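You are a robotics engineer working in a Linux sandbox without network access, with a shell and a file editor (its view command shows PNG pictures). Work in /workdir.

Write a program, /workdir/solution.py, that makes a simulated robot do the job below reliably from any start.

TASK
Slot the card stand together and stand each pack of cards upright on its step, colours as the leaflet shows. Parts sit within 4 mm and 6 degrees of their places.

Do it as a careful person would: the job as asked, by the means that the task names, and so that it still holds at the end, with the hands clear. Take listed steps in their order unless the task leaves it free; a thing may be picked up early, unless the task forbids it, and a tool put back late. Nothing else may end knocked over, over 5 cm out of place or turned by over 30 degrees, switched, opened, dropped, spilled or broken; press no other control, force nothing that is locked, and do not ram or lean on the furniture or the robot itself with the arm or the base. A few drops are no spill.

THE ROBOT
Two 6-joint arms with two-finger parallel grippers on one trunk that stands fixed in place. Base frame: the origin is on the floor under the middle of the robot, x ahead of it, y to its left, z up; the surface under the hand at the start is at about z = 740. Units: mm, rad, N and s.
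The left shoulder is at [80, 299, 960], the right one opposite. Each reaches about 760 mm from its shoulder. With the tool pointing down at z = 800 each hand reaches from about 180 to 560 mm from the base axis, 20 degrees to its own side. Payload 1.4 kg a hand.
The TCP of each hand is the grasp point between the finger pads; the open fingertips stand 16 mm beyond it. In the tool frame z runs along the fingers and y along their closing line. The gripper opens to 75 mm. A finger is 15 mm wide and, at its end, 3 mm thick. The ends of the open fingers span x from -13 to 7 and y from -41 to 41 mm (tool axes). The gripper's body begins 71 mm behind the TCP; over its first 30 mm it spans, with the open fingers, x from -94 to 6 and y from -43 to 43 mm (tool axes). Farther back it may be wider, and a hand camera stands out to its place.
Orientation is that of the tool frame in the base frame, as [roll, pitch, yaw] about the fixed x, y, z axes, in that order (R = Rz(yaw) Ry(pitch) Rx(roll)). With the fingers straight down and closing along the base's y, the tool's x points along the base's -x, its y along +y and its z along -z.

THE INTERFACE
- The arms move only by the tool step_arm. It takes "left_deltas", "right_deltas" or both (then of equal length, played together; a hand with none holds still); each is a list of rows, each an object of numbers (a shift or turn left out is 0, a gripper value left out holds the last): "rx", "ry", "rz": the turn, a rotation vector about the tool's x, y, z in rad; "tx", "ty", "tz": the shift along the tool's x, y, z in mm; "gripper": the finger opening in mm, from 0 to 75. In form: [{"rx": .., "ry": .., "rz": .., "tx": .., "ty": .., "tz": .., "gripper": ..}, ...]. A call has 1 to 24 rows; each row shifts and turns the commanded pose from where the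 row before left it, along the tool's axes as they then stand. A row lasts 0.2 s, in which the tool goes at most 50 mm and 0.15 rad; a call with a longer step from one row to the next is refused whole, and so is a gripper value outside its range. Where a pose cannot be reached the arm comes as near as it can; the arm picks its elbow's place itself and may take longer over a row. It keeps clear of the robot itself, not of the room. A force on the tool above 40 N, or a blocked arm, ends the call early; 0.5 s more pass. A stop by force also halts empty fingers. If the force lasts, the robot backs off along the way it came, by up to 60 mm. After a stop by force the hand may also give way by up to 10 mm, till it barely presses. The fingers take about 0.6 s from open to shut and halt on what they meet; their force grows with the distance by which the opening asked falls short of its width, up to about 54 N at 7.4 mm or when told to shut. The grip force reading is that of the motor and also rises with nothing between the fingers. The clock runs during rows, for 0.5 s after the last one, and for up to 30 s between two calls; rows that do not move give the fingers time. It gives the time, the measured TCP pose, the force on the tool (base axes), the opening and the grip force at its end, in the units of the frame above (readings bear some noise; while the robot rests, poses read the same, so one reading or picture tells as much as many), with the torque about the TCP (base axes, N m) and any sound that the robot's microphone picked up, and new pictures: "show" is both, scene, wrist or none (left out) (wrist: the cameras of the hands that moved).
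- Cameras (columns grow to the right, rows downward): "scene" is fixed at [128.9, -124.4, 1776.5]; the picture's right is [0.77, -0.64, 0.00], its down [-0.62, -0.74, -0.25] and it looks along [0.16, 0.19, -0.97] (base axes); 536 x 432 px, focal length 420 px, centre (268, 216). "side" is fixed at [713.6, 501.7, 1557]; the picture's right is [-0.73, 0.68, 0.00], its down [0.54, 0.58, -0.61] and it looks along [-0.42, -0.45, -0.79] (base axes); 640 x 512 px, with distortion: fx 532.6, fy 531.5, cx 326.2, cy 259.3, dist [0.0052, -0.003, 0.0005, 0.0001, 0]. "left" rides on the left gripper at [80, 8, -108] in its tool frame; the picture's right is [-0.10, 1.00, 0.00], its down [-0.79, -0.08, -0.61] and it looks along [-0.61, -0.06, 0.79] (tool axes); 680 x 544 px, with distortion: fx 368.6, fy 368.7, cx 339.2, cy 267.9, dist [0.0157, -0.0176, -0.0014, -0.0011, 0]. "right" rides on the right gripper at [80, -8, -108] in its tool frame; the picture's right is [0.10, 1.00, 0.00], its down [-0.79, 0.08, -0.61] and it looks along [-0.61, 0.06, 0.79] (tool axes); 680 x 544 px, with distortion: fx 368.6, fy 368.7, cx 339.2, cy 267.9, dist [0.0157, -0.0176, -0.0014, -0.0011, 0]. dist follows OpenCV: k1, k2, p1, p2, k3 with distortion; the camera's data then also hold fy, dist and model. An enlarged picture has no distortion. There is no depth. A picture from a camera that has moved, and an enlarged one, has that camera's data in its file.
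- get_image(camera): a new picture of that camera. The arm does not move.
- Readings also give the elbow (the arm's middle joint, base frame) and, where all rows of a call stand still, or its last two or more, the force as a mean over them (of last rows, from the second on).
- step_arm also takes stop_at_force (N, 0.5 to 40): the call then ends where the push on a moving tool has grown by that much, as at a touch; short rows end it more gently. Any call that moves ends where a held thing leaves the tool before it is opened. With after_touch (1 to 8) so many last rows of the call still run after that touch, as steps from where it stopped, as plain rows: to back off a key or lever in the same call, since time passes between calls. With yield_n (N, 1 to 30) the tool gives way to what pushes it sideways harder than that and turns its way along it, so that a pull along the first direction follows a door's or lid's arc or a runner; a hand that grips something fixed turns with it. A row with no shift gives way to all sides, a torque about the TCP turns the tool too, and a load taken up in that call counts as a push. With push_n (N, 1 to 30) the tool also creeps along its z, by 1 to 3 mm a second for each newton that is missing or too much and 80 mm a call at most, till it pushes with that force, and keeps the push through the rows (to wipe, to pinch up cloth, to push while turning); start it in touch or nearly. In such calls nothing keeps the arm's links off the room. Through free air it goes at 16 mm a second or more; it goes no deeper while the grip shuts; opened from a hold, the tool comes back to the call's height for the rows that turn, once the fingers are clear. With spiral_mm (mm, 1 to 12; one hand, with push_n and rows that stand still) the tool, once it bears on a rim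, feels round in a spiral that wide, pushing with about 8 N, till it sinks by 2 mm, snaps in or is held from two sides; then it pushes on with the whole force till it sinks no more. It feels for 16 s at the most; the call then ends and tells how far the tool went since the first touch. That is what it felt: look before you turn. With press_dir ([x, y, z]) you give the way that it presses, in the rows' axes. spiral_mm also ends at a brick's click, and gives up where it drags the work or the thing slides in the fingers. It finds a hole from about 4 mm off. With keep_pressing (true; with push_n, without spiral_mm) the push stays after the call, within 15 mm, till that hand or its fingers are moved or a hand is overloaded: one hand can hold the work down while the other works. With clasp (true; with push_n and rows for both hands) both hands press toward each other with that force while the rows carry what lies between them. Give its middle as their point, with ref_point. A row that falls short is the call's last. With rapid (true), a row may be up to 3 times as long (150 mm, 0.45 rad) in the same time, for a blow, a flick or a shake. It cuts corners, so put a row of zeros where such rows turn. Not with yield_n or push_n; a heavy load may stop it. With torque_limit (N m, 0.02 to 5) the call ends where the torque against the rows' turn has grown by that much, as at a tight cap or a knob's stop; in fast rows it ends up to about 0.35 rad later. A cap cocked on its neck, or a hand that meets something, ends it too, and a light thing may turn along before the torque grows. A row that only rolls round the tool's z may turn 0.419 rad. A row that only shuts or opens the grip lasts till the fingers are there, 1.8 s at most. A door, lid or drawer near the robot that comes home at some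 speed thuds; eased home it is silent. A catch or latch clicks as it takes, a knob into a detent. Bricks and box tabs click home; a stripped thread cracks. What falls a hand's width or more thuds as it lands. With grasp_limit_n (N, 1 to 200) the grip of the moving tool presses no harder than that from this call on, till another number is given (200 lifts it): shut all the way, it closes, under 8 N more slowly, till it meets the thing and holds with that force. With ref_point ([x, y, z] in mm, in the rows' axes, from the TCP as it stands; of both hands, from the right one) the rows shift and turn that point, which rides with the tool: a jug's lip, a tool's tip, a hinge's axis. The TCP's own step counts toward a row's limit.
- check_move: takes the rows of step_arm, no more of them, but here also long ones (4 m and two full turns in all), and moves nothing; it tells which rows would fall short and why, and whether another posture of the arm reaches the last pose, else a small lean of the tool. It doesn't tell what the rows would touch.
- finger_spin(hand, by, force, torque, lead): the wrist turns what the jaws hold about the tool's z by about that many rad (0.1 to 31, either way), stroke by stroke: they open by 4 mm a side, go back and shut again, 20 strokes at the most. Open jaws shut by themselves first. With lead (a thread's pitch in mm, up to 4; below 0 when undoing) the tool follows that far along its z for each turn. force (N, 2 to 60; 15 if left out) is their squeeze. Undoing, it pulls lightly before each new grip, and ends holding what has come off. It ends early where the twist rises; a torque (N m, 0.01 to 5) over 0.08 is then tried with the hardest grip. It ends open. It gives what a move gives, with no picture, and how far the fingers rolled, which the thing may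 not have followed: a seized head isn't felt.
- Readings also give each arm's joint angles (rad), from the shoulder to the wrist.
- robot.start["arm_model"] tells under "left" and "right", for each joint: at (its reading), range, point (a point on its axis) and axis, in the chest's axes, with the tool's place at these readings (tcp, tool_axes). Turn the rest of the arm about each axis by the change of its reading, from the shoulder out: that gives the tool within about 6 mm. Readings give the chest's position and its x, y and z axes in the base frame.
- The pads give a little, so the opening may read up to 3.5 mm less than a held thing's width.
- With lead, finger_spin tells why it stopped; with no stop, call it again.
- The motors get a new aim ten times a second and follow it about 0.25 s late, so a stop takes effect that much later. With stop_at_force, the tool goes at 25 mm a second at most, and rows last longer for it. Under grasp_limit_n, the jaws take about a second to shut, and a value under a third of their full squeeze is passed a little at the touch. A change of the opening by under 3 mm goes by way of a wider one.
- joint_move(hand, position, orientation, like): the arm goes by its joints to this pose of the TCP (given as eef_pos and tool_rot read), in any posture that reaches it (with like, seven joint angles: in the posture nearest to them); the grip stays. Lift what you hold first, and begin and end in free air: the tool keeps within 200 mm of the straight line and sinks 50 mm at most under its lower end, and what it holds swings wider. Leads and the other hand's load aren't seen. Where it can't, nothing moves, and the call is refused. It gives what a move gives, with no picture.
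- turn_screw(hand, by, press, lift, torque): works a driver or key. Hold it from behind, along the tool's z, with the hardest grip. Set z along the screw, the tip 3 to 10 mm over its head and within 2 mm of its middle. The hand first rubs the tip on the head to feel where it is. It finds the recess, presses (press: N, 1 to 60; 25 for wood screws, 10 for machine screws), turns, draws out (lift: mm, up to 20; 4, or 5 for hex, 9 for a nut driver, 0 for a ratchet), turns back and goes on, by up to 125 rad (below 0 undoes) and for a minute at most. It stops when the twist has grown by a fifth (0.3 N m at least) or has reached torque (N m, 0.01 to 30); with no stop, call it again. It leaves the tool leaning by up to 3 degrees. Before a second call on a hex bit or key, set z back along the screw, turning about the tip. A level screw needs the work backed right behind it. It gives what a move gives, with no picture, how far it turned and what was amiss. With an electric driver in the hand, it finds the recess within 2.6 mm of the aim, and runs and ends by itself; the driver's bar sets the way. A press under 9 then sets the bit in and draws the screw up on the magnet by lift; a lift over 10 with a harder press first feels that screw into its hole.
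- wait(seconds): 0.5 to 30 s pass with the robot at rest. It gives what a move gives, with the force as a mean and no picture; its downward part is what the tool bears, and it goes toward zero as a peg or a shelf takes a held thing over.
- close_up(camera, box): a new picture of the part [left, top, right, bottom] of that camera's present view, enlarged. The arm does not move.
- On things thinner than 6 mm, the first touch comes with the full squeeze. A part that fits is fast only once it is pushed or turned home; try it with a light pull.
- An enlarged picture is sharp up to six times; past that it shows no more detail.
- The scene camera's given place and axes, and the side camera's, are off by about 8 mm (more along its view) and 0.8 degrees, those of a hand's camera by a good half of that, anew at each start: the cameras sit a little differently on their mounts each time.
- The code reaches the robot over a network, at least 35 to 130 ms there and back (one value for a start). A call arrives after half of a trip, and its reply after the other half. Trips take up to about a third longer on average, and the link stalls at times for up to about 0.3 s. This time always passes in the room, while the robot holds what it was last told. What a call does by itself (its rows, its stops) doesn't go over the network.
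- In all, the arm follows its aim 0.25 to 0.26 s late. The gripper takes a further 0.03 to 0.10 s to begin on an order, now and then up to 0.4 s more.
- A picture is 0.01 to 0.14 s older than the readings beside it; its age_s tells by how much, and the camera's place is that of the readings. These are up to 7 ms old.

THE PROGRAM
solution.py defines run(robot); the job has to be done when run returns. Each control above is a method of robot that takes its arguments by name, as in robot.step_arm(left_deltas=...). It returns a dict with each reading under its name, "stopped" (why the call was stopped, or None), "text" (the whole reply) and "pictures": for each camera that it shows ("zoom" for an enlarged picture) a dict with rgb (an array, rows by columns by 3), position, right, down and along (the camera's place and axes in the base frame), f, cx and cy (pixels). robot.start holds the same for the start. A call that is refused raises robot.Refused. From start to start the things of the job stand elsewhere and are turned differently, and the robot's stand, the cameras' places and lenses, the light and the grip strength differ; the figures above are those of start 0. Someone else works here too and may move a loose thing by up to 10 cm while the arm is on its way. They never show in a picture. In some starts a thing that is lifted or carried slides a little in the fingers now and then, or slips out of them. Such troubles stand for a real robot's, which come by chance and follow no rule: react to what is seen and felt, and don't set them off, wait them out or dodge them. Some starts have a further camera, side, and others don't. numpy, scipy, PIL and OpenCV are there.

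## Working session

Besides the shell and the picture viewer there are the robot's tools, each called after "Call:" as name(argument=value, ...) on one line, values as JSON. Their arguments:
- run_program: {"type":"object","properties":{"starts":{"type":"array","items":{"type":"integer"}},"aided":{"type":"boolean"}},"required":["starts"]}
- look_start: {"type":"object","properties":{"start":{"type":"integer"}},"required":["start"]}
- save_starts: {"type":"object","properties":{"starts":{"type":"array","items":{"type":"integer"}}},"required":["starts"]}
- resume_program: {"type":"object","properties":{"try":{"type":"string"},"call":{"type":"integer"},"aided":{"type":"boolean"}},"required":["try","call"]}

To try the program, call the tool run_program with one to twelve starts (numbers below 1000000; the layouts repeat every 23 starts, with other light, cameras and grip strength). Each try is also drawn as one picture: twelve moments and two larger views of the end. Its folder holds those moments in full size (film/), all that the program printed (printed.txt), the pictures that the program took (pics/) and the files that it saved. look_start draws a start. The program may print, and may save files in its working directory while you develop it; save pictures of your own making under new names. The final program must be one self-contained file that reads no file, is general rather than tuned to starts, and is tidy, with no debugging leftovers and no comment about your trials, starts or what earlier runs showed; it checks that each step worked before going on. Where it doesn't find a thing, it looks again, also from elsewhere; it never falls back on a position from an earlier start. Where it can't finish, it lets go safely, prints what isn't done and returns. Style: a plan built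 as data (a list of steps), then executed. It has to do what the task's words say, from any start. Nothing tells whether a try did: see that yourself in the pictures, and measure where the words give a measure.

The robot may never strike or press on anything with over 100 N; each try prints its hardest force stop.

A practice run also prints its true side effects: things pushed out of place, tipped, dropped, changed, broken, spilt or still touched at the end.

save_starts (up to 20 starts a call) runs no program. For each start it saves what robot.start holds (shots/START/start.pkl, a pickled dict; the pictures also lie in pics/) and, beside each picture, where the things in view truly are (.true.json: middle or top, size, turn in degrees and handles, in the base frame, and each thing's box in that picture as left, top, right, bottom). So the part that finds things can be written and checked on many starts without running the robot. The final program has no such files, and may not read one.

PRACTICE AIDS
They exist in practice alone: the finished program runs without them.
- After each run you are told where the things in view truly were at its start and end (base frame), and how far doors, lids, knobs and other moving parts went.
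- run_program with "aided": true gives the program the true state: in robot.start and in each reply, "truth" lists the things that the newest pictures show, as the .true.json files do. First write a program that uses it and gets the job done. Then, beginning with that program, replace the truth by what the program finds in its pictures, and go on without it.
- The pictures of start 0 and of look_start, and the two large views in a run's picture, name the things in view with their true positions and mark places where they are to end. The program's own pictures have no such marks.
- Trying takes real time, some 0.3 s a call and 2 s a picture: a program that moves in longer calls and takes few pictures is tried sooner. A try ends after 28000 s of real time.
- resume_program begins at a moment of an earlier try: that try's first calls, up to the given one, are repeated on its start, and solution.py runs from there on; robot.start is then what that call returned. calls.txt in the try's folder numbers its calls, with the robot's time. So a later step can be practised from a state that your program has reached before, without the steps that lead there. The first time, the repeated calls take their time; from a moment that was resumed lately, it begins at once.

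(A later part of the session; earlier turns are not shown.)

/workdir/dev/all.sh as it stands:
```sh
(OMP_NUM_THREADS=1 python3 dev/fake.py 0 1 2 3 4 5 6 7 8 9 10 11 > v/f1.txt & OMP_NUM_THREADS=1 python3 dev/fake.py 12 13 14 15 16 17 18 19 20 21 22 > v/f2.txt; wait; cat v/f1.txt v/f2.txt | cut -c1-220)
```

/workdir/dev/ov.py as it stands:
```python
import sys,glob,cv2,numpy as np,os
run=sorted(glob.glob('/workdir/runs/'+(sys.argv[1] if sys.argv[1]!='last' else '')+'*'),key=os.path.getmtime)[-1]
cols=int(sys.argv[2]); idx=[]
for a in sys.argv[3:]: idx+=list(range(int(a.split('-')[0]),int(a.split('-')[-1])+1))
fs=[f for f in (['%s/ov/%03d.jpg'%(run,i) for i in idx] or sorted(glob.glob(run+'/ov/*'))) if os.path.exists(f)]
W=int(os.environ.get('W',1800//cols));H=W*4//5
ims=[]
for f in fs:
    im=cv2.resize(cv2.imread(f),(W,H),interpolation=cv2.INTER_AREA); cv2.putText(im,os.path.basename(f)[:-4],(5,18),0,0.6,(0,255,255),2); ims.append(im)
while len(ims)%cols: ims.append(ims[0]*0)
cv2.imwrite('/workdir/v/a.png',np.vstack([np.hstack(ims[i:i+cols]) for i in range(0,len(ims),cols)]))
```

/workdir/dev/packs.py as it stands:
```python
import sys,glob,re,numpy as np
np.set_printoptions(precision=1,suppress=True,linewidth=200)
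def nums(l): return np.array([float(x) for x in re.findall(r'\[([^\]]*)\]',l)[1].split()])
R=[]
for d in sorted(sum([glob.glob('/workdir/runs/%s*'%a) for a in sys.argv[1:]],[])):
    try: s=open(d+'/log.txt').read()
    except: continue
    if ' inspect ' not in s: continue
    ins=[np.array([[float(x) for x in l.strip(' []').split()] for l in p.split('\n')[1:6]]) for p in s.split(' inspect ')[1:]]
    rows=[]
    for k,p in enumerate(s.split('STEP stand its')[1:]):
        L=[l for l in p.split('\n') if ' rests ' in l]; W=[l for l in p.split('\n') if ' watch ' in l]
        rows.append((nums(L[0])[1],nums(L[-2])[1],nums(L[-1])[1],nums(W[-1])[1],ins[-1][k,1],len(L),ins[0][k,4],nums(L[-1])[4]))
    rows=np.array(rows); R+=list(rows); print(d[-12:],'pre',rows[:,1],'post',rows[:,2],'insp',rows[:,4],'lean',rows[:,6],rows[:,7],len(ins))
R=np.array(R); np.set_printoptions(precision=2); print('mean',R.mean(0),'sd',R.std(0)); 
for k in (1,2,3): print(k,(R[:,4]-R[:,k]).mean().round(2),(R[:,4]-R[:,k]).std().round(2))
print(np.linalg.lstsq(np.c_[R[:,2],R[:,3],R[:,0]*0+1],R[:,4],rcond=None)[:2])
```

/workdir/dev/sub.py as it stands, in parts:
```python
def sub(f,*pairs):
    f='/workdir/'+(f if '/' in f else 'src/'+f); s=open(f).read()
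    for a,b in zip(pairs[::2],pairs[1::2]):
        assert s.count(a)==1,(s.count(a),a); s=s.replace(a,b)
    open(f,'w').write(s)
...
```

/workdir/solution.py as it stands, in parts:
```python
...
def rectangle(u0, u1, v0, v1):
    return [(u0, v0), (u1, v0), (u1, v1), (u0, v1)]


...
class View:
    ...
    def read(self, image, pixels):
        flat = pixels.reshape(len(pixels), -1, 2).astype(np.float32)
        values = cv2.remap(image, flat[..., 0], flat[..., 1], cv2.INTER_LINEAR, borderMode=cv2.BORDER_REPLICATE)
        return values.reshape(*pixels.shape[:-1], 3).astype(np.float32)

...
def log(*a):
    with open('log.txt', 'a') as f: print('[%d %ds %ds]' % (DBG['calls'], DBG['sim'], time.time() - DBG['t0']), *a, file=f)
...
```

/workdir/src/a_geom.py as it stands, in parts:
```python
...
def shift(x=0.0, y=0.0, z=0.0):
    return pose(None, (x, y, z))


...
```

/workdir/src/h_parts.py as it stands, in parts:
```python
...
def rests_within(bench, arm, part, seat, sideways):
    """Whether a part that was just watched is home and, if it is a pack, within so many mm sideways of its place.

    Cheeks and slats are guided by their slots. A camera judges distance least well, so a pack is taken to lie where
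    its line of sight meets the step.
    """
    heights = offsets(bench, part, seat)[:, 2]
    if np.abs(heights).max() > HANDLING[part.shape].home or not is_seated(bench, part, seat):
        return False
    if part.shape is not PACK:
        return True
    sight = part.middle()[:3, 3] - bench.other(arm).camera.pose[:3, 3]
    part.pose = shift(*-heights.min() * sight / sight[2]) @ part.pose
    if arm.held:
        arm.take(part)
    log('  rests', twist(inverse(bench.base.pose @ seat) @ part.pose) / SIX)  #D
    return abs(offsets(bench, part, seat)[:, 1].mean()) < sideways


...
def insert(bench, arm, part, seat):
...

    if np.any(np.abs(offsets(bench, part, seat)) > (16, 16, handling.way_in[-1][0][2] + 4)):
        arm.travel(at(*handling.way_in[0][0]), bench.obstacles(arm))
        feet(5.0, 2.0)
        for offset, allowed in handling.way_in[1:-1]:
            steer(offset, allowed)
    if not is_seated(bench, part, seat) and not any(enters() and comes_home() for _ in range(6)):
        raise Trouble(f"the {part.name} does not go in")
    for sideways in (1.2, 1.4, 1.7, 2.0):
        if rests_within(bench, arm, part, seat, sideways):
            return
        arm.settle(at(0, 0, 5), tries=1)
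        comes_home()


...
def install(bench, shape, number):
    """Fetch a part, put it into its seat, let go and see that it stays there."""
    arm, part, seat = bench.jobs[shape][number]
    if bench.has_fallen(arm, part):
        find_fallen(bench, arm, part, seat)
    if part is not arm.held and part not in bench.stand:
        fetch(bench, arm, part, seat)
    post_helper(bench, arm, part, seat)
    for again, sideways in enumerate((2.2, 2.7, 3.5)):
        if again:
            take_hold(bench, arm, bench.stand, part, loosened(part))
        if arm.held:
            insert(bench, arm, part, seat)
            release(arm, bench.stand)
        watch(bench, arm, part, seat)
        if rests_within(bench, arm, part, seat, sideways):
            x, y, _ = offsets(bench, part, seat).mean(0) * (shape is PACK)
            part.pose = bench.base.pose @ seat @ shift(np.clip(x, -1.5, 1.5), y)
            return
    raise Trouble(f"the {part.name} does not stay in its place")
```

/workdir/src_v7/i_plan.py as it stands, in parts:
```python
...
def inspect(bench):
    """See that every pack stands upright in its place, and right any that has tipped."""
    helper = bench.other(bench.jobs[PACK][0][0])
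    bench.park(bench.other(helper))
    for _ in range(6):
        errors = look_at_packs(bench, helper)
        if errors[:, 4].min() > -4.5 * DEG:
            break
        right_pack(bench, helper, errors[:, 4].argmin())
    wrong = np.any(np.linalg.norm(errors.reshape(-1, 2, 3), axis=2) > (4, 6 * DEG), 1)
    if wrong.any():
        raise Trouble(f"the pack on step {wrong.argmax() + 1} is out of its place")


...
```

```bash
cd /workdir && RND=1 SH=-10,15 bash dev/all.sh | grep -v "rooms pack"; python3 dev/packs.py 036 029 028
```

```text
0 19s rows 3925 basemoves 2 0/15 0/15 0/15 0/15 0/15 0/15 0/20 0/30 0/15 0/20 0/25 0/35 0/40 min slack/reach/free [0.34, 0.1, 1.7] cost 4.0 maxchecks 72
1 25s rows 4022 basemoves 2 0/15 0/15 0/15 0/15 0/15 0/20 0/25 0/35 0/15 0/15 0/30 0/40 0/45 min slack/reach/free [0.26, 0.07, 0.5] cost 8.7 maxchecks 102
        leans [ 9.   7.5  4.5  5.   6.  11. ] elbows [0.61 0.59 0.59 0.6  0.63 0.62 1.04 0.61 0.69 0.89 0.96]
2 25s rows 4122 basemoves 2 0/15 0/15 0/15 0/15 0/15 0/15 0/20 0/30 0/15 1/15 0/25 0/35 0/40 min slack/reach/free [0.35, 0.06, 1.8] cost 5.3 maxchecks 90
3 25s rows 3756 basemoves 1 0/15 0/15 0/15 0/15 0/15 0/20 0/30 0/40 0/15 0/15 0/30 0/35 0/45 min slack/reach/free [0.31, 0.06, 0.9] cost 8.0 maxchecks 99
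4 24s rows 3838 basemoves 1 0/15 0/15 0/15 0/15 0/15 0/20 0/35 0/40 0/15 0/20 0/30 0/40 0/45 min slack/reach/free [0.34, 0.08, 0.9] cost 6.5 maxchecks 149
5 40s rows 3863 basemoves 1 0/15 0/15 0/-15 1/-10 1/-5 0/0 0/-5 0/0 0/15 0/20 0/25 0/35 0/40 min slack/reach/free [-0.06, -0.02, 1.7] cost 11.0 maxchecks 122
        rooms gap slat ((0, (0, 0, 52)), 1.5707963267948966, -15) 3.0
        leans [2.5 1.5 0.  0.  1.  7. ] elbows [0.6  0.61 0.68 0.62 0.63 0.58 1.17 0.69 0.84 0.99]
        leans [0. 0. 0. 0. 0. 0.] elbows [1.25 1.29 1.36 1.34 1.31 1.02 1.01 0.58 0.6  0.74]
6 21s rows 3700 basemoves 1 0/15 0/15 0/15 0/15 0/15 0/20 0/25 0/30 0/15 0/15 0/25 0/30 0/40 min slack/reach/free [0.33, 0.07, 1.8] cost 4.0 maxchecks 100
7 23s rows 3909 basemoves 1 0/15 0/15 0/15 0/15 0/20 0/25 0/30 0/40 0/15 0/15 0/20 0/35 0/45 min slack/reach/free [0.34, 0.07, 1.7] cost 5.4 maxchecks 141
8 25s rows 3900 basemoves 1 0/15 0/15 0/15 0/15 0/15 0/20 0/30 0/35 0/15 0/20 0/30 0/40 0/45 min slack/reach/free [0.32, 0.06, 1.7] cost 5.8 maxchecks 79
        leans [ 8.5  7.   4.   5.   5.5 11.5] elbows [0.6  0.56 0.57 0.62 0.58 0.57 1.42 1.04 1.15 1.27]
9 25s rows 3877 basemoves 1 0/15 0/15 0/15 0/15 0/15 0/20 0/30 0/35 0/15 0/20 0/30 0/40 0/45 min slack/reach/free [0.32, 0.07, 1.7] cost 5.9 maxchecks 115
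10 27s rows 4082 basemoves 2 0/15 0/20 0/15 0/15 0/20 0/30 0/40 0/45 0/15 0/15 0/25 0/40 0/45 min slack/reach/free [0.28, 0.05, 1.2] cost 8.2 maxchecks 165
        leans [11.  10.   6.5  7.   8.  14. ] elbows [0.58 0.59 0.6  0.59 0.61 0.61 1.52 1.16 1.25 1.37]
11 17s rows 3698 basemoves 1 0/15 0/15 0/15 0/15 0/15 0/15 0/20 0/30 0/15 0/15 0/25 0/35 0/45 min slack/reach/free [0.34, 0.09, 1.8] cost 4.2 maxchecks 83
12 22s rows 3911 basemoves 1 0/15 0/15 0/15 0/15 0/15 0/15 0/25 0/30 0/15 0/15 0/20 0/30 0/40 min slack/reach/free [0.33, 0.08, 1.7] cost 5.2 maxchecks 162
13 26s rows 4002 basemoves 1 0/15 0/20 0/15 0/15 0/20 0/25 0/35 0/45 0/15 0/15 0/15 0/20 0/25 min slack/reach/free [-0.07, 0.06, 1.7] cost 10.2 maxchecks 113
14 22s rows 3694 basemoves 1 0/15 0/15 0/15 0/15 0/15 0/15 0/20 0/30 0/15 0/15 0/25 0/30 0/40 min slack/reach/free [0.34, 0.08, 1.8] cost 4.0 maxchecks 142
15 23s rows 3881 basemoves 1 0/15 0/15 0/15 0/15 0/20 0/25 0/30 0/45 0/15 0/15 0/25 0/35 0/45 min slack/reach/free [0.34, 0.06, 1.8] cost 6.2 maxchecks 96
16 25s rows 4075 basemoves 2 0/15 0/15 0/15 0/15 0/15 0/15 0/20 0/30 0/15 0/15 0/25 0/35 0/40 min slack/reach/free [0.34, 0.07, 1.8] cost 4.7 maxchecks 76
17 25s rows 3759 basemoves 1 0/15 0/15 0/15 0/15 0/15 0/20 0/30 0/40 0/15 0/20 0/30 0/40 0/50 min slack/reach/free [0.32, 0.08, 0.9] cost 6.5 maxchecks 103
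18 23s rows 4078 basemoves 2 0/15 0/15 0/15 0/15 0/15 0/15 0/25 0/30 0/15 0/15 0/25 0/35 0/40 min slack/reach/free [0.33, 0.07, 1.8] cost 5.1 maxchecks 103
19 25s rows 3796 basemoves 1 0/15 0/15 0/15 0/15 0/15 0/20 0/25 0/35 0/15 0/20 0/30 0/35 0/45 min slack/reach/free [0.31, 0.06, 1.7] cost 7.2 maxchecks 147
20 24s rows 4081 basemoves 2 0/15 0/15 0/15 0/15 0/15 0/15 0/25 0/30 0/15 0/15 0/25 0/35 0/45 min slack/reach/free [0.33, 0.07, 1.8] cost 4.3 maxchecks 126
21 20s rows 3933 basemoves 2 0/15 0/15 0/15 0/15 0/15 0/15 0/20 0/30 0/15 0/25 0/30 0/35 0/40 min slack/reach/free [0.35, 0.09, 1.8] cost 4.0 maxchecks 119
22 22s rows 3705 basemoves 1 0/15 0/15 0/15 0/15 0/15 0/15 0/25 0/30 0/15 0/15 0/20 0/30 0/40 min slack/reach/free [0.33, 0.06, 1.7] cost 5.1 maxchecks 119
036_start116 pre [-0.6  0.3  0.7 -0.3  0.7] post [-0.5  0.4  1.8 -0.   0.7] insp [-0.6 -0.3  0.9 -1.2 -0.9] lean [-0.5 -1.5 -1.7 -1.7 -1.2] [-0.  -0.4 -0.4  0.3  0.6] 1
036_start118 pre [ 0.4  0.8 -1.1 -1.1 -0.8] post [-0.9  0.5 -0.9 -1.4 -0.8] insp [-1.1 -0.1 -1.5 -1.7 -0.8] lean [-0.1 -1.  -0.6 -0.8 -1.4] [ 0.1 -0.1 -0.2 -0.4 -0.5] 1
036_start120 pre [-1.1 -0.8 -0.2  0.6 -0.4] post [-0.9 -0.6 -0.9 -0.5 -1.7] insp [-0.6 -0.3 -1.  -1.2 -2.4] lean [-0.2 -0.3 -1.  -1.2 -1.2] [-0.8 -0.6 -0.4  0.2 -0.1] 1
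mean [-0.63 -0.2  -0.38 -1.54 -0.86  2.33 -0.96 -0.2 ] sd [1.18 0.7  0.88 1.   0.73 0.7  0.5  0.36]
1 -0.66 0.77
2 -0.48 0.5
3 0.68 0.54
(array([0.05, 0.57, 0.04]), array([2.18]))
```

```bash
cd /workdir && cat > dev/packs2.py <<'E'
import sys,glob,re,numpy as np
np.set_printoptions(precision=2,suppress=True,linewidth=200)
def nums(l): return np.array([float(x) for x in re.findall(r'\[([^\]]*)\]',l)[1].split()])
R=[]
for d in sorted(sum([glob.glob('/workdir/runs/%s*'%a) for a in sys.argv[1:]],[])):
    try: s=open(d+'/log.txt').read()
    except: continue
    if ' inspect ' not in s or ' rests ' not in s or 'rectangle(-58.2, 58.2, 4.7, 85.7)' not in open(d+'/solution.py').read(): continue
    ins=[np.array([[float(x) for x in l.strip(' []').split()] for l in p.split('\n')[1:6]]) for p in s.split(' inspect ')[1:]]
    rows=[]
    P=s.split('STEP stand its')[1:]
    if len(P)<5: continue
    for k,p in enumerate(P):
        L=[l for l in p.split('\n') if ' rests ' in l]; W=[l for l in p.split('\n') if ' watch ' in l]
        if len(L)<2: continue
        w,v=nums(W[-1]),nums(W[-2])
        rows.append((ins[0][k,1],w[1],w[2],w[3],nums(L[-1])[1],v[1],v[2],v[3],nums(L[-2])[1],k,nums(L[0])[1]))
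    rows=np.array(rows); R+=list(rows); print(d[-12:],'insp',rows[:,0].mean().round(1),'post-insp',(rows[:,4]-rows[:,0]),'z',rows[:,2])
R=np.array(R); print(len(R),'cols insp y z rx post | y z rx pre k first'); print('mean',R.mean(0)); print('sd',R.std(0))
for name,A in(('post raw',np.c_[R[:,2],R[:,0]*0+1]),('post rx',np.c_[R[:,2],R[:,3],R[:,9],R[:,0]*0+1])):
    c=np.linalg.lstsq(A,R[:,0]-R[:,1],rcond=None)[0]; print(name,c,(R[:,0]-R[:,1]-A@c).std())
for name,A in(('pre raw',np.c_[R[:,6],R[:,0]*0+1]),('pre rx',np.c_[R[:,6],R[:,7],abs(R[:,7]),R[:,9],R[:,0]*0+1])):
    c=np.linalg.lstsq(A,R[:,0]-R[:,5],rcond=None)[0]; print(name,c,(R[:,0]-R[:,5]-A@c).std())
print('now post',(R[:,0]-R[:,4]).mean(),(R[:,0]-R[:,4]).std(),'pre',(R[:,0]-R[:,8]).mean(),(R[:,0]-R[:,8]).std())
E
python3 dev/packs2.py 01 02 03
```

```text
Traceback (most recent call last):
  File "/workdir/dev/packs2.py", line 9, in <module>
    ins=[np.array([[float(x) for x in l.strip(' []').split()] for l in p.split('\n')[1:6]]) for p in s.split(' inspect ')[1:]]
                    ~~~~~^^^
ValueError: could not convert string to float: '1165s'
```

```bash
cd /workdir && sed -i "s/^    ins=\[np.array(\(.*\)$/    try: ins=[np.array(\1\n    except ValueError: continue/" dev/packs2.py && python3 dev/packs2.py 01 02 03
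```

```text
/024_start70 insp 0.5 post-insp [-0.31 -0.19  0.21 -0.37  0.3 ] z [-0.39 -0.49 -0.57 -0.77 -0.77]
/024_start78 insp -0.0 post-insp [0.24 0.   0.7  0.04 0.75] z [-0.64 -1.05 -0.44 -0.65 -2.  ]
/024_start80 insp -0.7 post-insp [-0.4  -0.22 -0.12  0.14  1.16] z [ 0.18 -0.25 -0.49 -0.72 -0.98]
/024_start84 insp -0.2 post-insp [0.4  0.56 0.9  0.6  0.69] z [ 0.39  0.04 -0.05 -0.12 -0.28]
/024_start86 insp 0.4 post-insp [-0.15  0.1   0.03 -0.19 -0.94] z [ 0.01 -0.06 -0.37 -0.3  -1.36]
/024_start87 insp 0.5 post-insp [-0.42 -0.33  0.05 -0.25  0.41] z [-0.5  -1.39 -1.27 -1.09 -1.05]
/024_start90 insp -0.0 post-insp [ 0.28  0.1   0.08 -0.06 -0.05] z [ 0.23 -0.41 -0.2  -0.67 -0.9 ]
/024_start91 insp 0.6 post-insp [-0.65 -0.55 -0.34  0.76 -0.69] z [-0.3  -0.43 -0.68 -0.38 -1.29]
027_start102 insp -0.4 post-insp [-0.12  0.44  0.4   0.87  0.52] z [-0.83 -0.99 -1.54 -1.23 -0.74]
027_start105 insp -0.5 post-insp [0.22 0.49 0.77 0.47 1.08] z [-0.06 -0.21 -0.08 -0.46 -0.63]
027_start107 insp -1.7 post-insp [1.94 1.47 1.38 1.15 1.47] z [-1.19 -1.48 -1.96 -1.61  0.99]
027_start109 insp -1.3 post-insp [1.53 1.24 1.22 0.93 0.08] z [-0.41 -1.3  -2.4  -2.06 -1.83]
027_start114 insp -1.2 post-insp [0.11 0.12 0.41 0.56 0.68] z [-0.74 -0.93 -1.   -1.45 -1.24]
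/027_start92 insp -0.4 post-insp [-0.08 -0.2  -0.33 -0.52 -0.54] z [ 0.6  -0.24 -0.49 -0.73 -1.11]
/027_start93 insp -1.4 post-insp [0.61 0.81 0.96 0.91 1.  ] z [-0.36 -0.91 -0.76 -0.66 -1.35]
/027_start95 insp -0.5 post-insp [0.32 0.26 0.45 0.41 0.85] z [ 0.17 -0.32 -0.6  -1.63 -1.03]
/027_start99 insp -0.4 post-insp [0.82 0.36 0.37 0.27 0.27] z [-0.22 -0.64 -0.7  -0.71 -0.71]
/031_start10 insp -1.4 post-insp [1.72 1.13 1.32] z [-0.36 -1.09 -1.69]
/031_start13 insp -0.2 post-insp [-0.13  0.04  0.31] z [-0.95 -0.6  -0.76]
/031_start14 insp -0.3 post-insp [ 0.23  0.23  0.14 -0.35] z [ 0.5  -0.26  0.13  0.14]
/031_start20 insp 0.4 post-insp [-0.11 -0.08  0.03  0.  ] z [-0.48 -0.27 -0.99 -0.47]
s/031_start7 insp -0.2 post-insp [-0.21  0.31  0.39] z [ 0.03 -0.03 -0.17]
036_start116 insp -0.4 post-insp [0.16 0.64 0.93 1.17 1.59] z [-1.2  -1.14 -0.8  -1.63 -1.01]
036_start118 insp -1.0 post-insp [0.13 0.66 0.61 0.33 0.05] z [-1.53 -1.31 -1.46 -1.12 -0.44]
036_start120 insp -1.1 post-insp [-0.26 -0.25  0.15  0.71  0.61] z [-0.72 -0.86 -1.18 -1.07 -1.49]
117 cols insp y z rx post | y z rx pre k first
mean [-0.44 -0.83 -0.72 -0.19 -0.09 -0.72 -0.66 -0.12 -0.1   1.94 -0.43]
sd [0.99 1.14 0.59 0.22 0.88 0.93 0.74 0.22 0.69 1.39 1.16]
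post raw [-0.62 -0.06] 0.569929993553935
post rx [-0.33 -1.76  0.08 -0.35] 0.4672791571087985
pre raw [-0.52 -0.07] 0.7210743461735336
pre rx [-0.5   0.02  0.39  0.02 -0.17] 0.718739718223901
now post -0.34957264957264955 0.5641246045940245 pre -0.34247863247863247 0.7599369136917171
```

```bash
cd /workdir && python3 - <<'E'
exec(open('dev/sub.py').read())
sub('h_parts.py',"shift(*-heights.min() * sight / sight[2])","shift(*-0.7 * heights.mean() * sight / sight[2])",
"""so a pack is taken to lie where
    its line of sight meets the step.""","""so a pack is taken to lie close
    to where its line of sight meets the step.""",
"for sideways in (1.2, 1.4, 1.7, 2.0):","for sideways in (1.0, 1.2, 1.5, 1.9):","enumerate((2.2, 2.7, 3.5))","enumerate((2.1, 2.6, 3.5))")
E
grep -B4 -A12 "TROUBLE" runs/036_start116/log.txt | cut -c1-200; grep -H -B1 "TROUBLE the base is not" runs/02[4-9]*/log.txt runs/034*/log.txt | grep located | cut -c1-200
```

```text
[41 57s 67s]    settle left 2.16 sag [ 1.27  6.88 -4.51  3.38  0.67 -2.68]
[42 62s 71s]    settle left 1.16 sag [ 1.56  6.43 -4.12  3.52 -0.82 -2.97]
[43 62s 74s]    shot 19 [0.09 0.09 0.09 0.07] [294  22]
[43 62s 74s]    located left moved [ 0.6  -0.85 -1.04  0.12  0.01  0.05] prior [3.99 3.92 3.02 0.67 0.68 0.75] [0.09]
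[43 62s 74s] TROUBLE the base is not where it should be
[44 67s 78s]    travel left via 1 checks 5 ends [33.09 60.  ] goal [ 0.7  -0.16  1.77  1.2   0.07  0.2 ] 32
[47 71s 84s]    shot 20 [0.93] [313 290]
[47 71s 85s]   base plan 33.63859056374463 [ 42.47 -67.7    5.54] from [ 561.35   24.75 -158.29] goal [405.3  -10.75   0.  ]
[47 71s 85s]    travel left via 1 checks 5 ends [60.  48.3] goal [-0.48  0.9   1.13  0.89 -0.26 -0.81] 32
[49 78s 89s]    shot 21 [0.83] [290 240]
[49 78s 89s]    located left moved [-0.17  1.44  0.43 -0.    0.13  0.26] prior [4.38 4.29 3.58 0.79 0.76 0.79] [0.83]
[51 86s 95s]    settle left 1.82 sag [ 1.06  4.31 -1.16  4.36 -2.43 -2.5 ]
[52 86s 96s]    shot 22 [0.92] [252 233]
[52 86s 96s]    located left moved [ 0.5  -0.87  0.6  -0.03 -0.09  0.07] prior [3.86 3.73 3.1  0.68 0.67 0.71] [0.92]
[52 86s 96s]   base aim [ 1.22  0.37 -0.12 -0.27 -0.09  0.2 ]
[54 91s 100s]    shot 23 [0.97] [238 231]
[54 91s 100s]    located left moved [ 0.58 -0.94 -0.1  -0.26 -0.14 -0.61] prior [3.44 3.35 2.76 0.6  0.58 0.66] [0.97]
--
[445 997s 1118s]    viewpoint left 140 32 340 0
[445 997s 1118s]    travel left via 0 checks 0 ends [60. 60.] goal [-0.68 -0.15  1.57  1.12  0.02 -0.07] 32
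[447 998s 1121s]    shot 123 [0.62 0.62 0.62 0.62] [487 304]
[447 998s 1121s]    located left moved [ 0.04  0.35  2.76  0.14 -0.07  0.33] prior [3.58 3.13 2.93 0.64 0.72 0.68] [0.62]
[447 998s 1121s] TROUBLE the base is not where it should be
[447 998s 1122s]    travel left via 0 checks 0 ends [60. 60.] goal [ 0.7  -0.15  1.76  1.2   0.07  0.2 ] 32
[448 1003s 1124s]    travel right via 0 checks 0 ends [50.89 60.  ] goal [-0.66 -0.19  1.63  1.38 -0.04 -0.13] 32
[451 1007s 1131s]    shot 124 [0.76] [884 670]
[452 1007s 1132s]    shot 125 [0.51 0.5  0.75] [903 678]
[453 1007s 1134s]    shot 126 [0.52 0.52 0.51 0.51] [856 440]
[454 1007s 1136s]    shot 127 [0.52 0.52 0.52 0.53] [874 459]
[454 1007s 1136s]    viewpoint left 140 32 340 0
[454 1007s 1136s]    travel left via 0 checks 0 ends [60. 60.] goal [-0.69 -0.16  1.57  1.12  0.01 -0.08] 32
[456 1016s 1140s]    shot 128 [0.66 0.66 0.66 0.66] [515 340]
[456 1016s 1140s]    located left moved [0.07 1.28 2.02 0.12 0.05 0.28] prior [3.58 3.13 2.93 0.65 0.72 0.68] [0.66]
[456 1016s 1141s]    travel right via 1 checks 33 ends [60.   30.63] goal [ 0.62  0.65  0.76  1.43 -0.41 -0.87] 32
[458 1023s 1146s]    shot 129 [0.66 0.64 0.63 0.65] [747 485 244 242]
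runs/024_start74/log.txt-[374 852s 657s]    located right moved [ 8.5   2.23  1.61  0.3  -0.11 -0.02] prior [3.   2.88 2.61 0.57 0.61 0.65] [0.41]
runs/024_start83/log.txt-[72 126s 102s]    located left moved [ 1.29 -1.97 -0.01 -0.14 -0.02  0.19] prior [3.64 3.95 3.23 0.74 0.67 0.69] [0.59]
runs/027_start99/log.txt-[436 971s 679s]    located left moved [ 3.67 -0.83  0.43 -0.09  0.09  0.26] prior [3.45 3.28 2.86 0.64 0.67 0.71] [0.61]
runs/034_start1/log.txt-[692 1634s 1056s]    located right moved [-0.45 -1.02 -0.57  0.31 -0.04  0.26] prior [3.28 3.04 2.96 0.65 0.69 0.63] [0.63]
```

```bash
cd /workdir && grep "TRUE move" runs/036_start116/log.txt | head -3; W=750 python3 dev/ov.py 036_start116 2 123 126; python3 - <<'E'
import glob,re,numpy as np
S={}
for f in glob.glob('/workdir/runs/02[4-9]*/log.txt')+glob.glob('/workdir/runs/036*/log.txt'):
    st=None
    for l in open(f):
        if 'STEP' in l: st=l.split('STEP')[1].strip()
        if 'located' in l:
            v=re.findall(r'\[([^\]]*)\]',l)[-1].split()
            if len(v)==1: S.setdefault(st,[]).append(float(v[0]))
for k,v in S.items(): print(k,len(v),np.sort(v)[:5],np.median(v))
E
```

```text
[39 49s 62s] TRUE move card stand base [507.  34. 749. 112.] [568.  31. 749. 111.]
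[56 98s 106s] TRUE move card stand base [568.  31. 749. 111.] [565.  31. 759. 110.]
[58 103s 111s] TRUE move card stand base [565.  31. 759. 110.] [514.  34. 768. 158.]
find the things and read the leaflet 140 [0.8  0.83 0.84 0.84 0.85] 0.92
set out the base 206 [0.09 0.83 0.84 0.85 0.87] 0.94
slot in cheek 1 36 [0.59 0.96 0.96 0.96 0.96] 0.96
slot in cheek 2 34 [0.9  0.92 0.92 0.92 0.92] 0.96
slot in slat 1 31 [0.88 0.89 0.89 0.9  0.9 ] 0.93
slot in slat 2 31 [0.82 0.87 0.89 0.9  0.9 ] 0.93
slot in slat 3 31 [0.86 0.86 0.86 0.87 0.89] 0.92
slot in slat 4 35 [0.77 0.77 0.78 0.79 0.87] 0.92
slot in slat 5 31 [0.86 0.87 0.87 0.89 0.89] 0.93
slot in slat 6 31 [0.41 0.8  0.83 0.87 0.87] 0.95
stand its pack on step 1 29 [0.7  0.72 0.76 0.77 0.77] 0.81
stand its pack on step 2 28 [0.76 0.77 0.8  0.81 0.82] 0.845
stand its pack on step 3 26 [0.61 0.62 0.63 0.66 0.7 ] 0.87
stand its pack on step 4 23 [0.73 0.74 0.81 0.84 0.86] 0.89
stand its pack on step 5 32 [0.78 0.83 0.85 0.85 0.85] 0.92
see that all is in place 26 [0.7  0.8  0.8  0.82 0.83] 0.88
find 20 [0.87 0.87 0.88 0.9  0.9 ] 0.92
```

View /workdir/v/a.png

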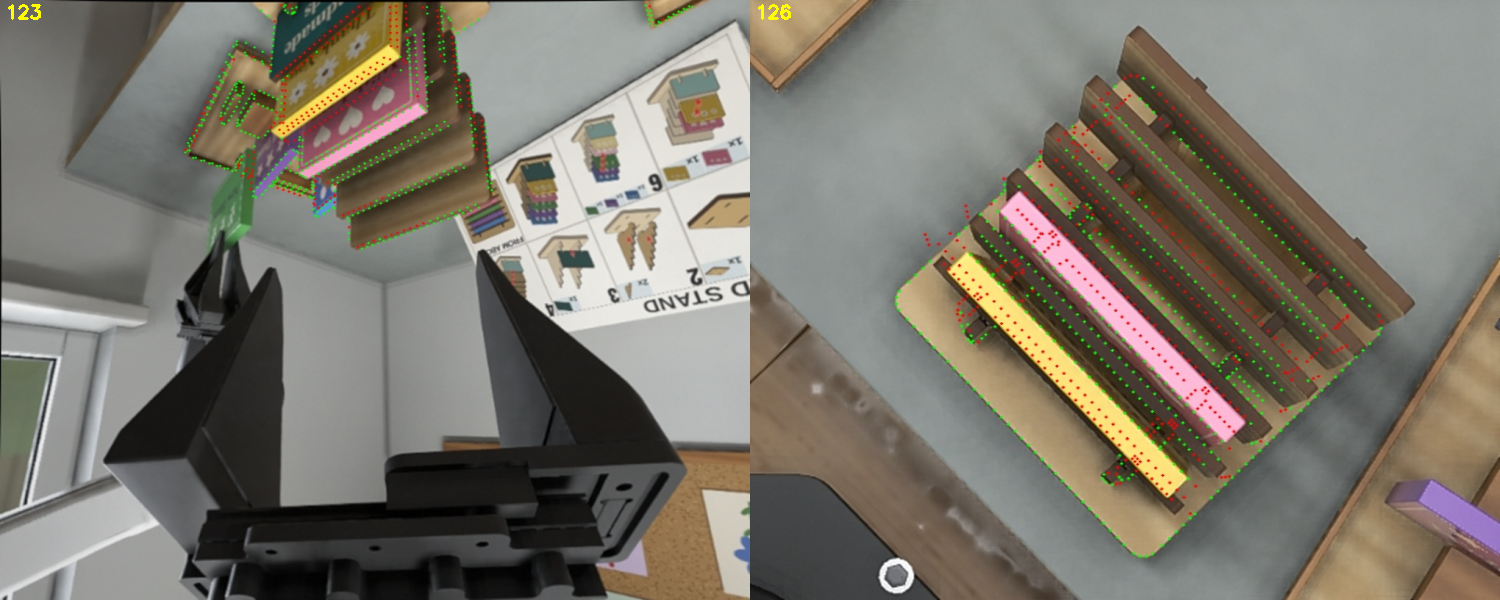

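```bash
cd /workdir && python3 - <<'E'
import cv2,numpy as np
a=cv2.imread('runs/036_start116/ov/123.jpg')[0:350,280:700]; b=cv2.imread('runs/036_start116/ov/122.jpg')
cv2.imwrite('v/b.png',np.hstack([cv2.resize(a,(840,700),interpolation=cv2.INTER_CUBIC),cv2.resize(b,(875,700))]))
E
awk '/STEP stand its pack on step 2/,/STEP stand its pack on step 4/' runs/036_start116/log.txt | grep -E "shot|watch|STEP|rests" | cut -c1-130
```

```text
[401 882s 1037s] STEP stand its pack on step 2
[403 889s 1044s]    shot 113 [0.89] [622 572 100  89]
[406 897s 1048s]    shot 114 [0.78] [648 568 126  98]
[415 921s 1064s]    shot 115 [0.85] [487 413]
[417 927s 1069s]    shot 116 [0.95] [674 640 229 227]
[417 927s 1069s]   watch [ 0.5   3.34 96.98  0.57 -6.93  0.28] F [-3.  -2.3 -2.6]
[420 934s 1074s]    shot 117 [0.93] [746 691 251 248]
[420 934s 1074s]   watch [-4.08 -0.04 69.25 -0.54 -1.91 -0.11] F [ 1.   0.4 -1.1]
[424 945s 1084s]    shot 118 [0.93] [877 815 174 167]
[424 945s 1084s]   watch [ 2.55  2.87 17.53  0.28  0.21 -0.05] F [ 1.2  0.1 -0.9]
[426 950s 1091s]    shot 119 [0.88] [952 833 155 143]
[426 950s 1091s]   watch [-0.98 -0.7  -1.   -0.2   0.16 -0.18] F [1.  1.6 2.1]
[426 950s 1091s]   rests [-2.17  0.3   0.15 -0.2   0.16 -0.18]
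[433 962s 1101s]    shot 120 [0.61 0.61 0.61 0.61] [1039  636  214  211]
[433 962s 1101s]   watch [-0.73 -0.84 -1.14 -0.32 -0.37 -0.33] F [1.9 2.4 0.7]
[433 962s 1101s]   rests [-2.15  0.36  0.25 -0.32 -0.37 -0.33]
[433 962s 1101s] STEP stand its pack on step 3
[435 967s 1105s]    shot 121 [0.87] [510 453  70  61]
[439 979s 1110s]    shot 122 [0.83] [520 442  83  69]
[447 998s 1121s]    shot 123 [0.62 0.62 0.62 0.62] [487 304]
[451 1007s 1131s]    shot 124 [0.76] [884 670]
[452 1007s 1132s]    shot 125 [0.51 0.5  0.75] [903 678]
[453 1007s 1134s]    shot 126 [0.52 0.52 0.51 0.51] [856 440]
[454 1007s 1136s]    shot 127 [0.52 0.52 0.52 0.53] [874 459]
[456 1016s 1140s]    shot 128 [0.66 0.66 0.66 0.66] [515 340]
[458 1023s 1146s]    shot 129 [0.66 0.64 0.63 0.65] [747 485 244 242]
[458 1023s 1146s]   watch [ 0.35 -4.04 78.09  1.17 -1.   -1.38] F [-0.5  0.2 -1.4]
[461 1034s 1154s]    shot 130 [0.64 0.64 0.64 0.64] [807 518 273 269]
[461 1034s 1154s]   watch [-0.8   2.74 72.91  0.45 -0.45  0.34] F [ 1.   0.9 -0.8]
[463 1041s 1159s]    shot 131 [0.66 0.66 0.66 0.66] [786 517 276 275]
[463 1041s 1159s]   watch [-4.78 -1.16 69.69 -0.36  0.43 -0.13] F [-0.5 -0.1 -1.6]
[467 1053s 1168s]    shot 132 [0.63 0.63 0.63 0.63] [968 609 196 186]
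[467 1053s 1168s]   watch [ 3.14  2.02 15.57 -0.02 -0.15 -0.14] F [ 2.4  1.5 -0.3]
[469 1059s 1175s]    shot 133 [0.73] [1069  783  169  163]
[469 1059s 1175s]   watch [-1.25 -0.63 -1.43 -0.15 -0.01 -0.27] F [-1.7 -0.8  1.8]
[469 1059s 1175s]   rests [-2.83  0.66  0.12 -0.15 -0.01 -0.27]
[476 1070s 1183s]    shot 134 [0.81] [1110  898  211  206]
[476 1070s 1183s]   watch [-1.59  0.92 -0.8  -0.38 -0.43 -0.42] F [ 1.7  1.8 -0.3]
[476 1070s 1183s]   rests [-2.68  1.81  0.29 -0.38 -0.43 -0.42]
[476 1070s 1183s] STEP stand its pack on step 4
```

View /workdir/v/b.png

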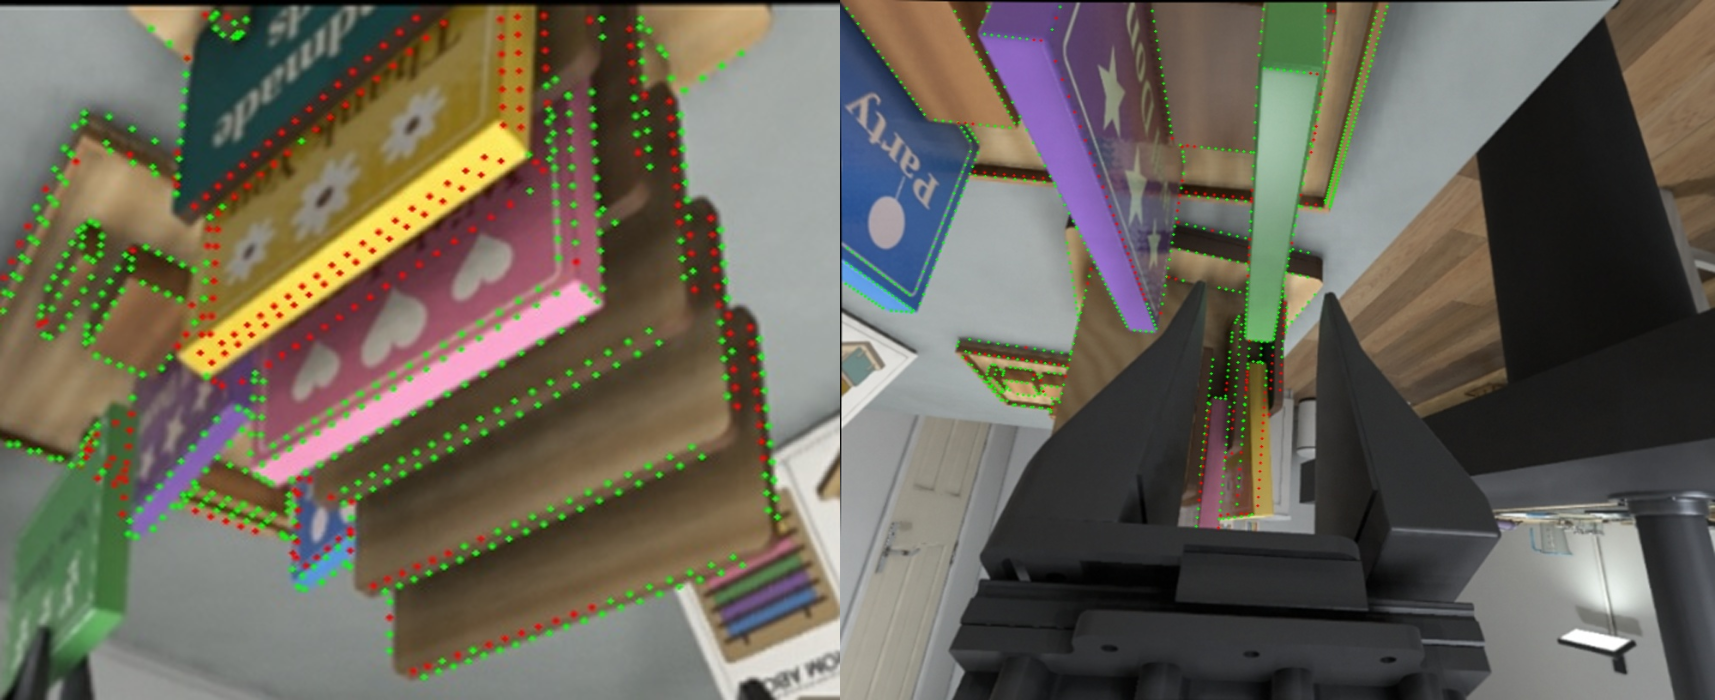

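```bash
cd /workdir && grep -c " inspect " runs/*/log.txt | grep -v -E ":(0|1)$"; for f in $(grep -c " inspect " runs/*/log.txt | grep -v -E ":(0|1)$" | cut -d: -f1 | tail -3); do echo $f; grep -A5 " inspect " $f | cut -c1-100; done; ls dev
```

```text
runs/017_start46/log.txt:30
runs/017_start48/log.txt:30
runs/017_start50/log.txt:18
runs/017_start54/log.txt:5
runs/017_start56/log.txt:5
runs/017_start59/log.txt:5
runs/017_start66/log.txt:5
runs/021_start50/log.txt:2
runs/024_start91/log.txt:2
runs/027_start109/log.txt:2
runs/027_start99/log.txt:2
runs/024_start91/log.txt
[536 1247s 906s]   inspect [0.99 0.94 0.98 0.98 0.99] 
 [[ 0.48  0.44 -0.   -0.    0.12  0.02]
 [ 0.48  0.85  0.   -0.    0.    0.03]
 [-0.73  1.17 -0.01  0.   -0.72  0.1 ]
 [-4.76 -0.83 -0.38 -0.01 -9.12 -0.23]
 [ 0.03  1.17  0.   -0.   -0.44  0.6 ]]
--
[547 1280s 921s]   inspect [0.99 0.96 0.98 0.99 0.99] 
 [[ 0.42  0.39 -0.    0.    0.08  0.  ]
 [ 0.47  0.74  0.    0.   -0.13  0.01]
 [-0.69  1.04 -0.    0.   -0.81  0.08]
 [ 0.28  0.37  0.   -0.   -0.35  0.05]
 [ 0.08  0.99 -0.   -0.   -0.62  0.52]]
runs/027_start109/log.txt
[540 1196s 898s]   inspect [0.97 1.   0.99 0.99 0.99] 
 [[-3.78 -2.52 -0.18 -0.01 -6.29 -0.42]
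 [ 0.03 -0.06 -0.    0.    0.45 -0.4 ]
 [ 0.12 -0.91  0.    0.    0.2  -0.38]
 [ 0.53 -1.76 -0.    0.    0.41 -0.18]
 [-0.12 -1.31 -0.    0.   -0.15  0.58]]
--
[549 1218s 912s]   inspect [0.99 0.99 0.99 0.99 1.  ] 
 [[-0.79 -0.84  0.   -0.   -0.21 -0.02]
 [-1.77  0.81 -0.01 -0.   -1.13 -0.1 ]
 [-1.83 -0.4  -0.02 -0.   -1.51 -0.19]
 [-1.09 -1.62 -0.    0.   -1.08 -0.16]
 [-0.84 -1.92 -0.01 -0.   -1.15  0.26]]
runs/027_start99/log.txt
[530 1197s 858s]   inspect [0.99 0.99 0.93 0.99 0.93] 
 [[-4.63 -1.27 -0.2  -0.01 -6.61 -0.26]
 [-0.66 -0.95 -0.    0.   -0.11  0.05]
 [-0.33 -1.28 -0.    0.   -0.47 -0.17]
 [-0.61  0.54 -0.    0.   -0.66  0.01]
 [-0.68  1.03 -0.01 -0.   -1.07  0.24]]
--
[539 1221s 870s]   inspect [0.98 0.98 0.93 0.95 0.94] 
 [[-0.99 -0.28  0.    0.   -0.34 -0.1 ]
 [-1.4  -0.71 -0.    0.   -0.82  0.04]
 [-1.08 -1.16 -0.01  0.   -1.18 -0.18]
 [-1.12  0.47 -0.01  0.   -1.31 -0.08]
 [-0.87  0.72 -0.01 -0.   -1.32 -0.02]]
all.sh
build.py
dbg.py
draw.py
f1.pkl
f1.py
f1b.py
f2.py
fake.py
g1.py
g2.py
g3.py
g4.py
g5.py
k.py
lib.py
ls.py
mem.py
mont.py
ov.py
p1.py
p2.py
p3.py
p4.py
p5.py
packs.py
packs2.py
rep.py
sagstat.py
shares.py
slides.py
solution_035.py
sub.py
t1.py
t2.py
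t3.py
t4.py
t5.py
truth.py
x1.py
x10.py
x11.py
x12.py
x13.py
x2.py
x3.py
x4.py
x5.py
x6.py
x7.py
x8.py
x9.py
x_base.py
y1.py
zs.py
```

```bash
cd /workdir && sed -i 's/errors\[:, 4\].min() > -4.5 \* DEG/errors[:, 4].min() > -3.3 * DEG/' src/i_plan.py && python3 dev/build.py final && awk 'length>120{print FILENAME": "FNR": "length}' solution.py; diff dev/solution_035.py solution.py; cp solution.py dev/solution_037.py
```

```text
1748 lines
170c170
<     def __init__(self, *prisms, edges=None):
---
>     def __init__(self, *prisms, edges=None, pitch=18):
176,177c176,177
<         studs = np.concatenate([np.linspace(a, b, int(np.linalg.norm(b - a) / 18) + 2) for a, b in outline[:, :2]])
<         self.studs = studs[np.unique(np.floor(studs / 8), axis=0, return_index=True)[1]]
---
>         studs = np.concatenate([np.linspace(a, b, int(np.linalg.norm(b - a) / pitch) + 2) for a, b in outline[:, :2]])
>         self.studs = studs[np.unique(np.floor(2.25 * studs / pitch), axis=0, return_index=True)[1]]
678c678
< def hand_shape(opening, fingers=True):
---
> def hand_shape(opening, fingers=True, pitch=18):
691c691
<     return Shape(*prisms, edges=np.array(edges))
---
>     return Shape(*prisms, edges=np.array(edges), pitch=pitch)
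1306c1306
<     SLAT: Handling(spots=[(0, y, 52) for y in (0, -20, 20, -35, 35)], yaws=(-np.pi / 2, np.pi / 2), away=(0, 0, 74),
---
>     SLAT: Handling(spots=[(0, y, 52) for y in (0, -10, 10, -20, 20)], yaws=(-np.pi / 2, np.pi / 2), away=(0, 0, 74),
1369c1369
<     options = list(product(enumerate(handling.spots), handling.yaws, range(-10, 66, 5)))
---
>     options = list(product(enumerate(handling.spots), handling.yaws, range(-15, 66, 5)))
1372a1373,1374
>     gaps = room(spread(seat @ grasps, hand_shape(thickness(part), pitch=3).studs), bench.stand)
>     costs += np.interp(gaps, (1.0, 1.6, 5.0), (30, 1, 0))
1451,1452c1453,1454
<     Cheeks and slats are guided by their slots. A camera judges distance least well, so a pack is taken to lie where
<     its line of sight meets the step.
---
>     Cheeks and slats are guided by their slots. A camera judges distance least well, so a pack is taken to lie close
>     to where its line of sight meets the step.
1460c1462
<     part.pose = shift(*-heights.min() * sight / sight[2]) @ part.pose
---
>     part.pose = shift(*-0.7 * heights.mean() * sight / sight[2]) @ part.pose
1512c1514
<     for sideways in (1.2, 1.4, 1.7, 2.0):
---
>     for sideways in (1.0, 1.2, 1.5, 1.9):
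1546c1548
<     for again, sideways in enumerate((2.2, 2.7, 3.5)):
---
>     for again, sideways in enumerate((2.1, 2.6, 3.5)):
1650c1652
<         if errors[:, 4].min() > -4.5 * DEG:
---
>         if errors[:, 4].min() > -3.3 * DEG:
```

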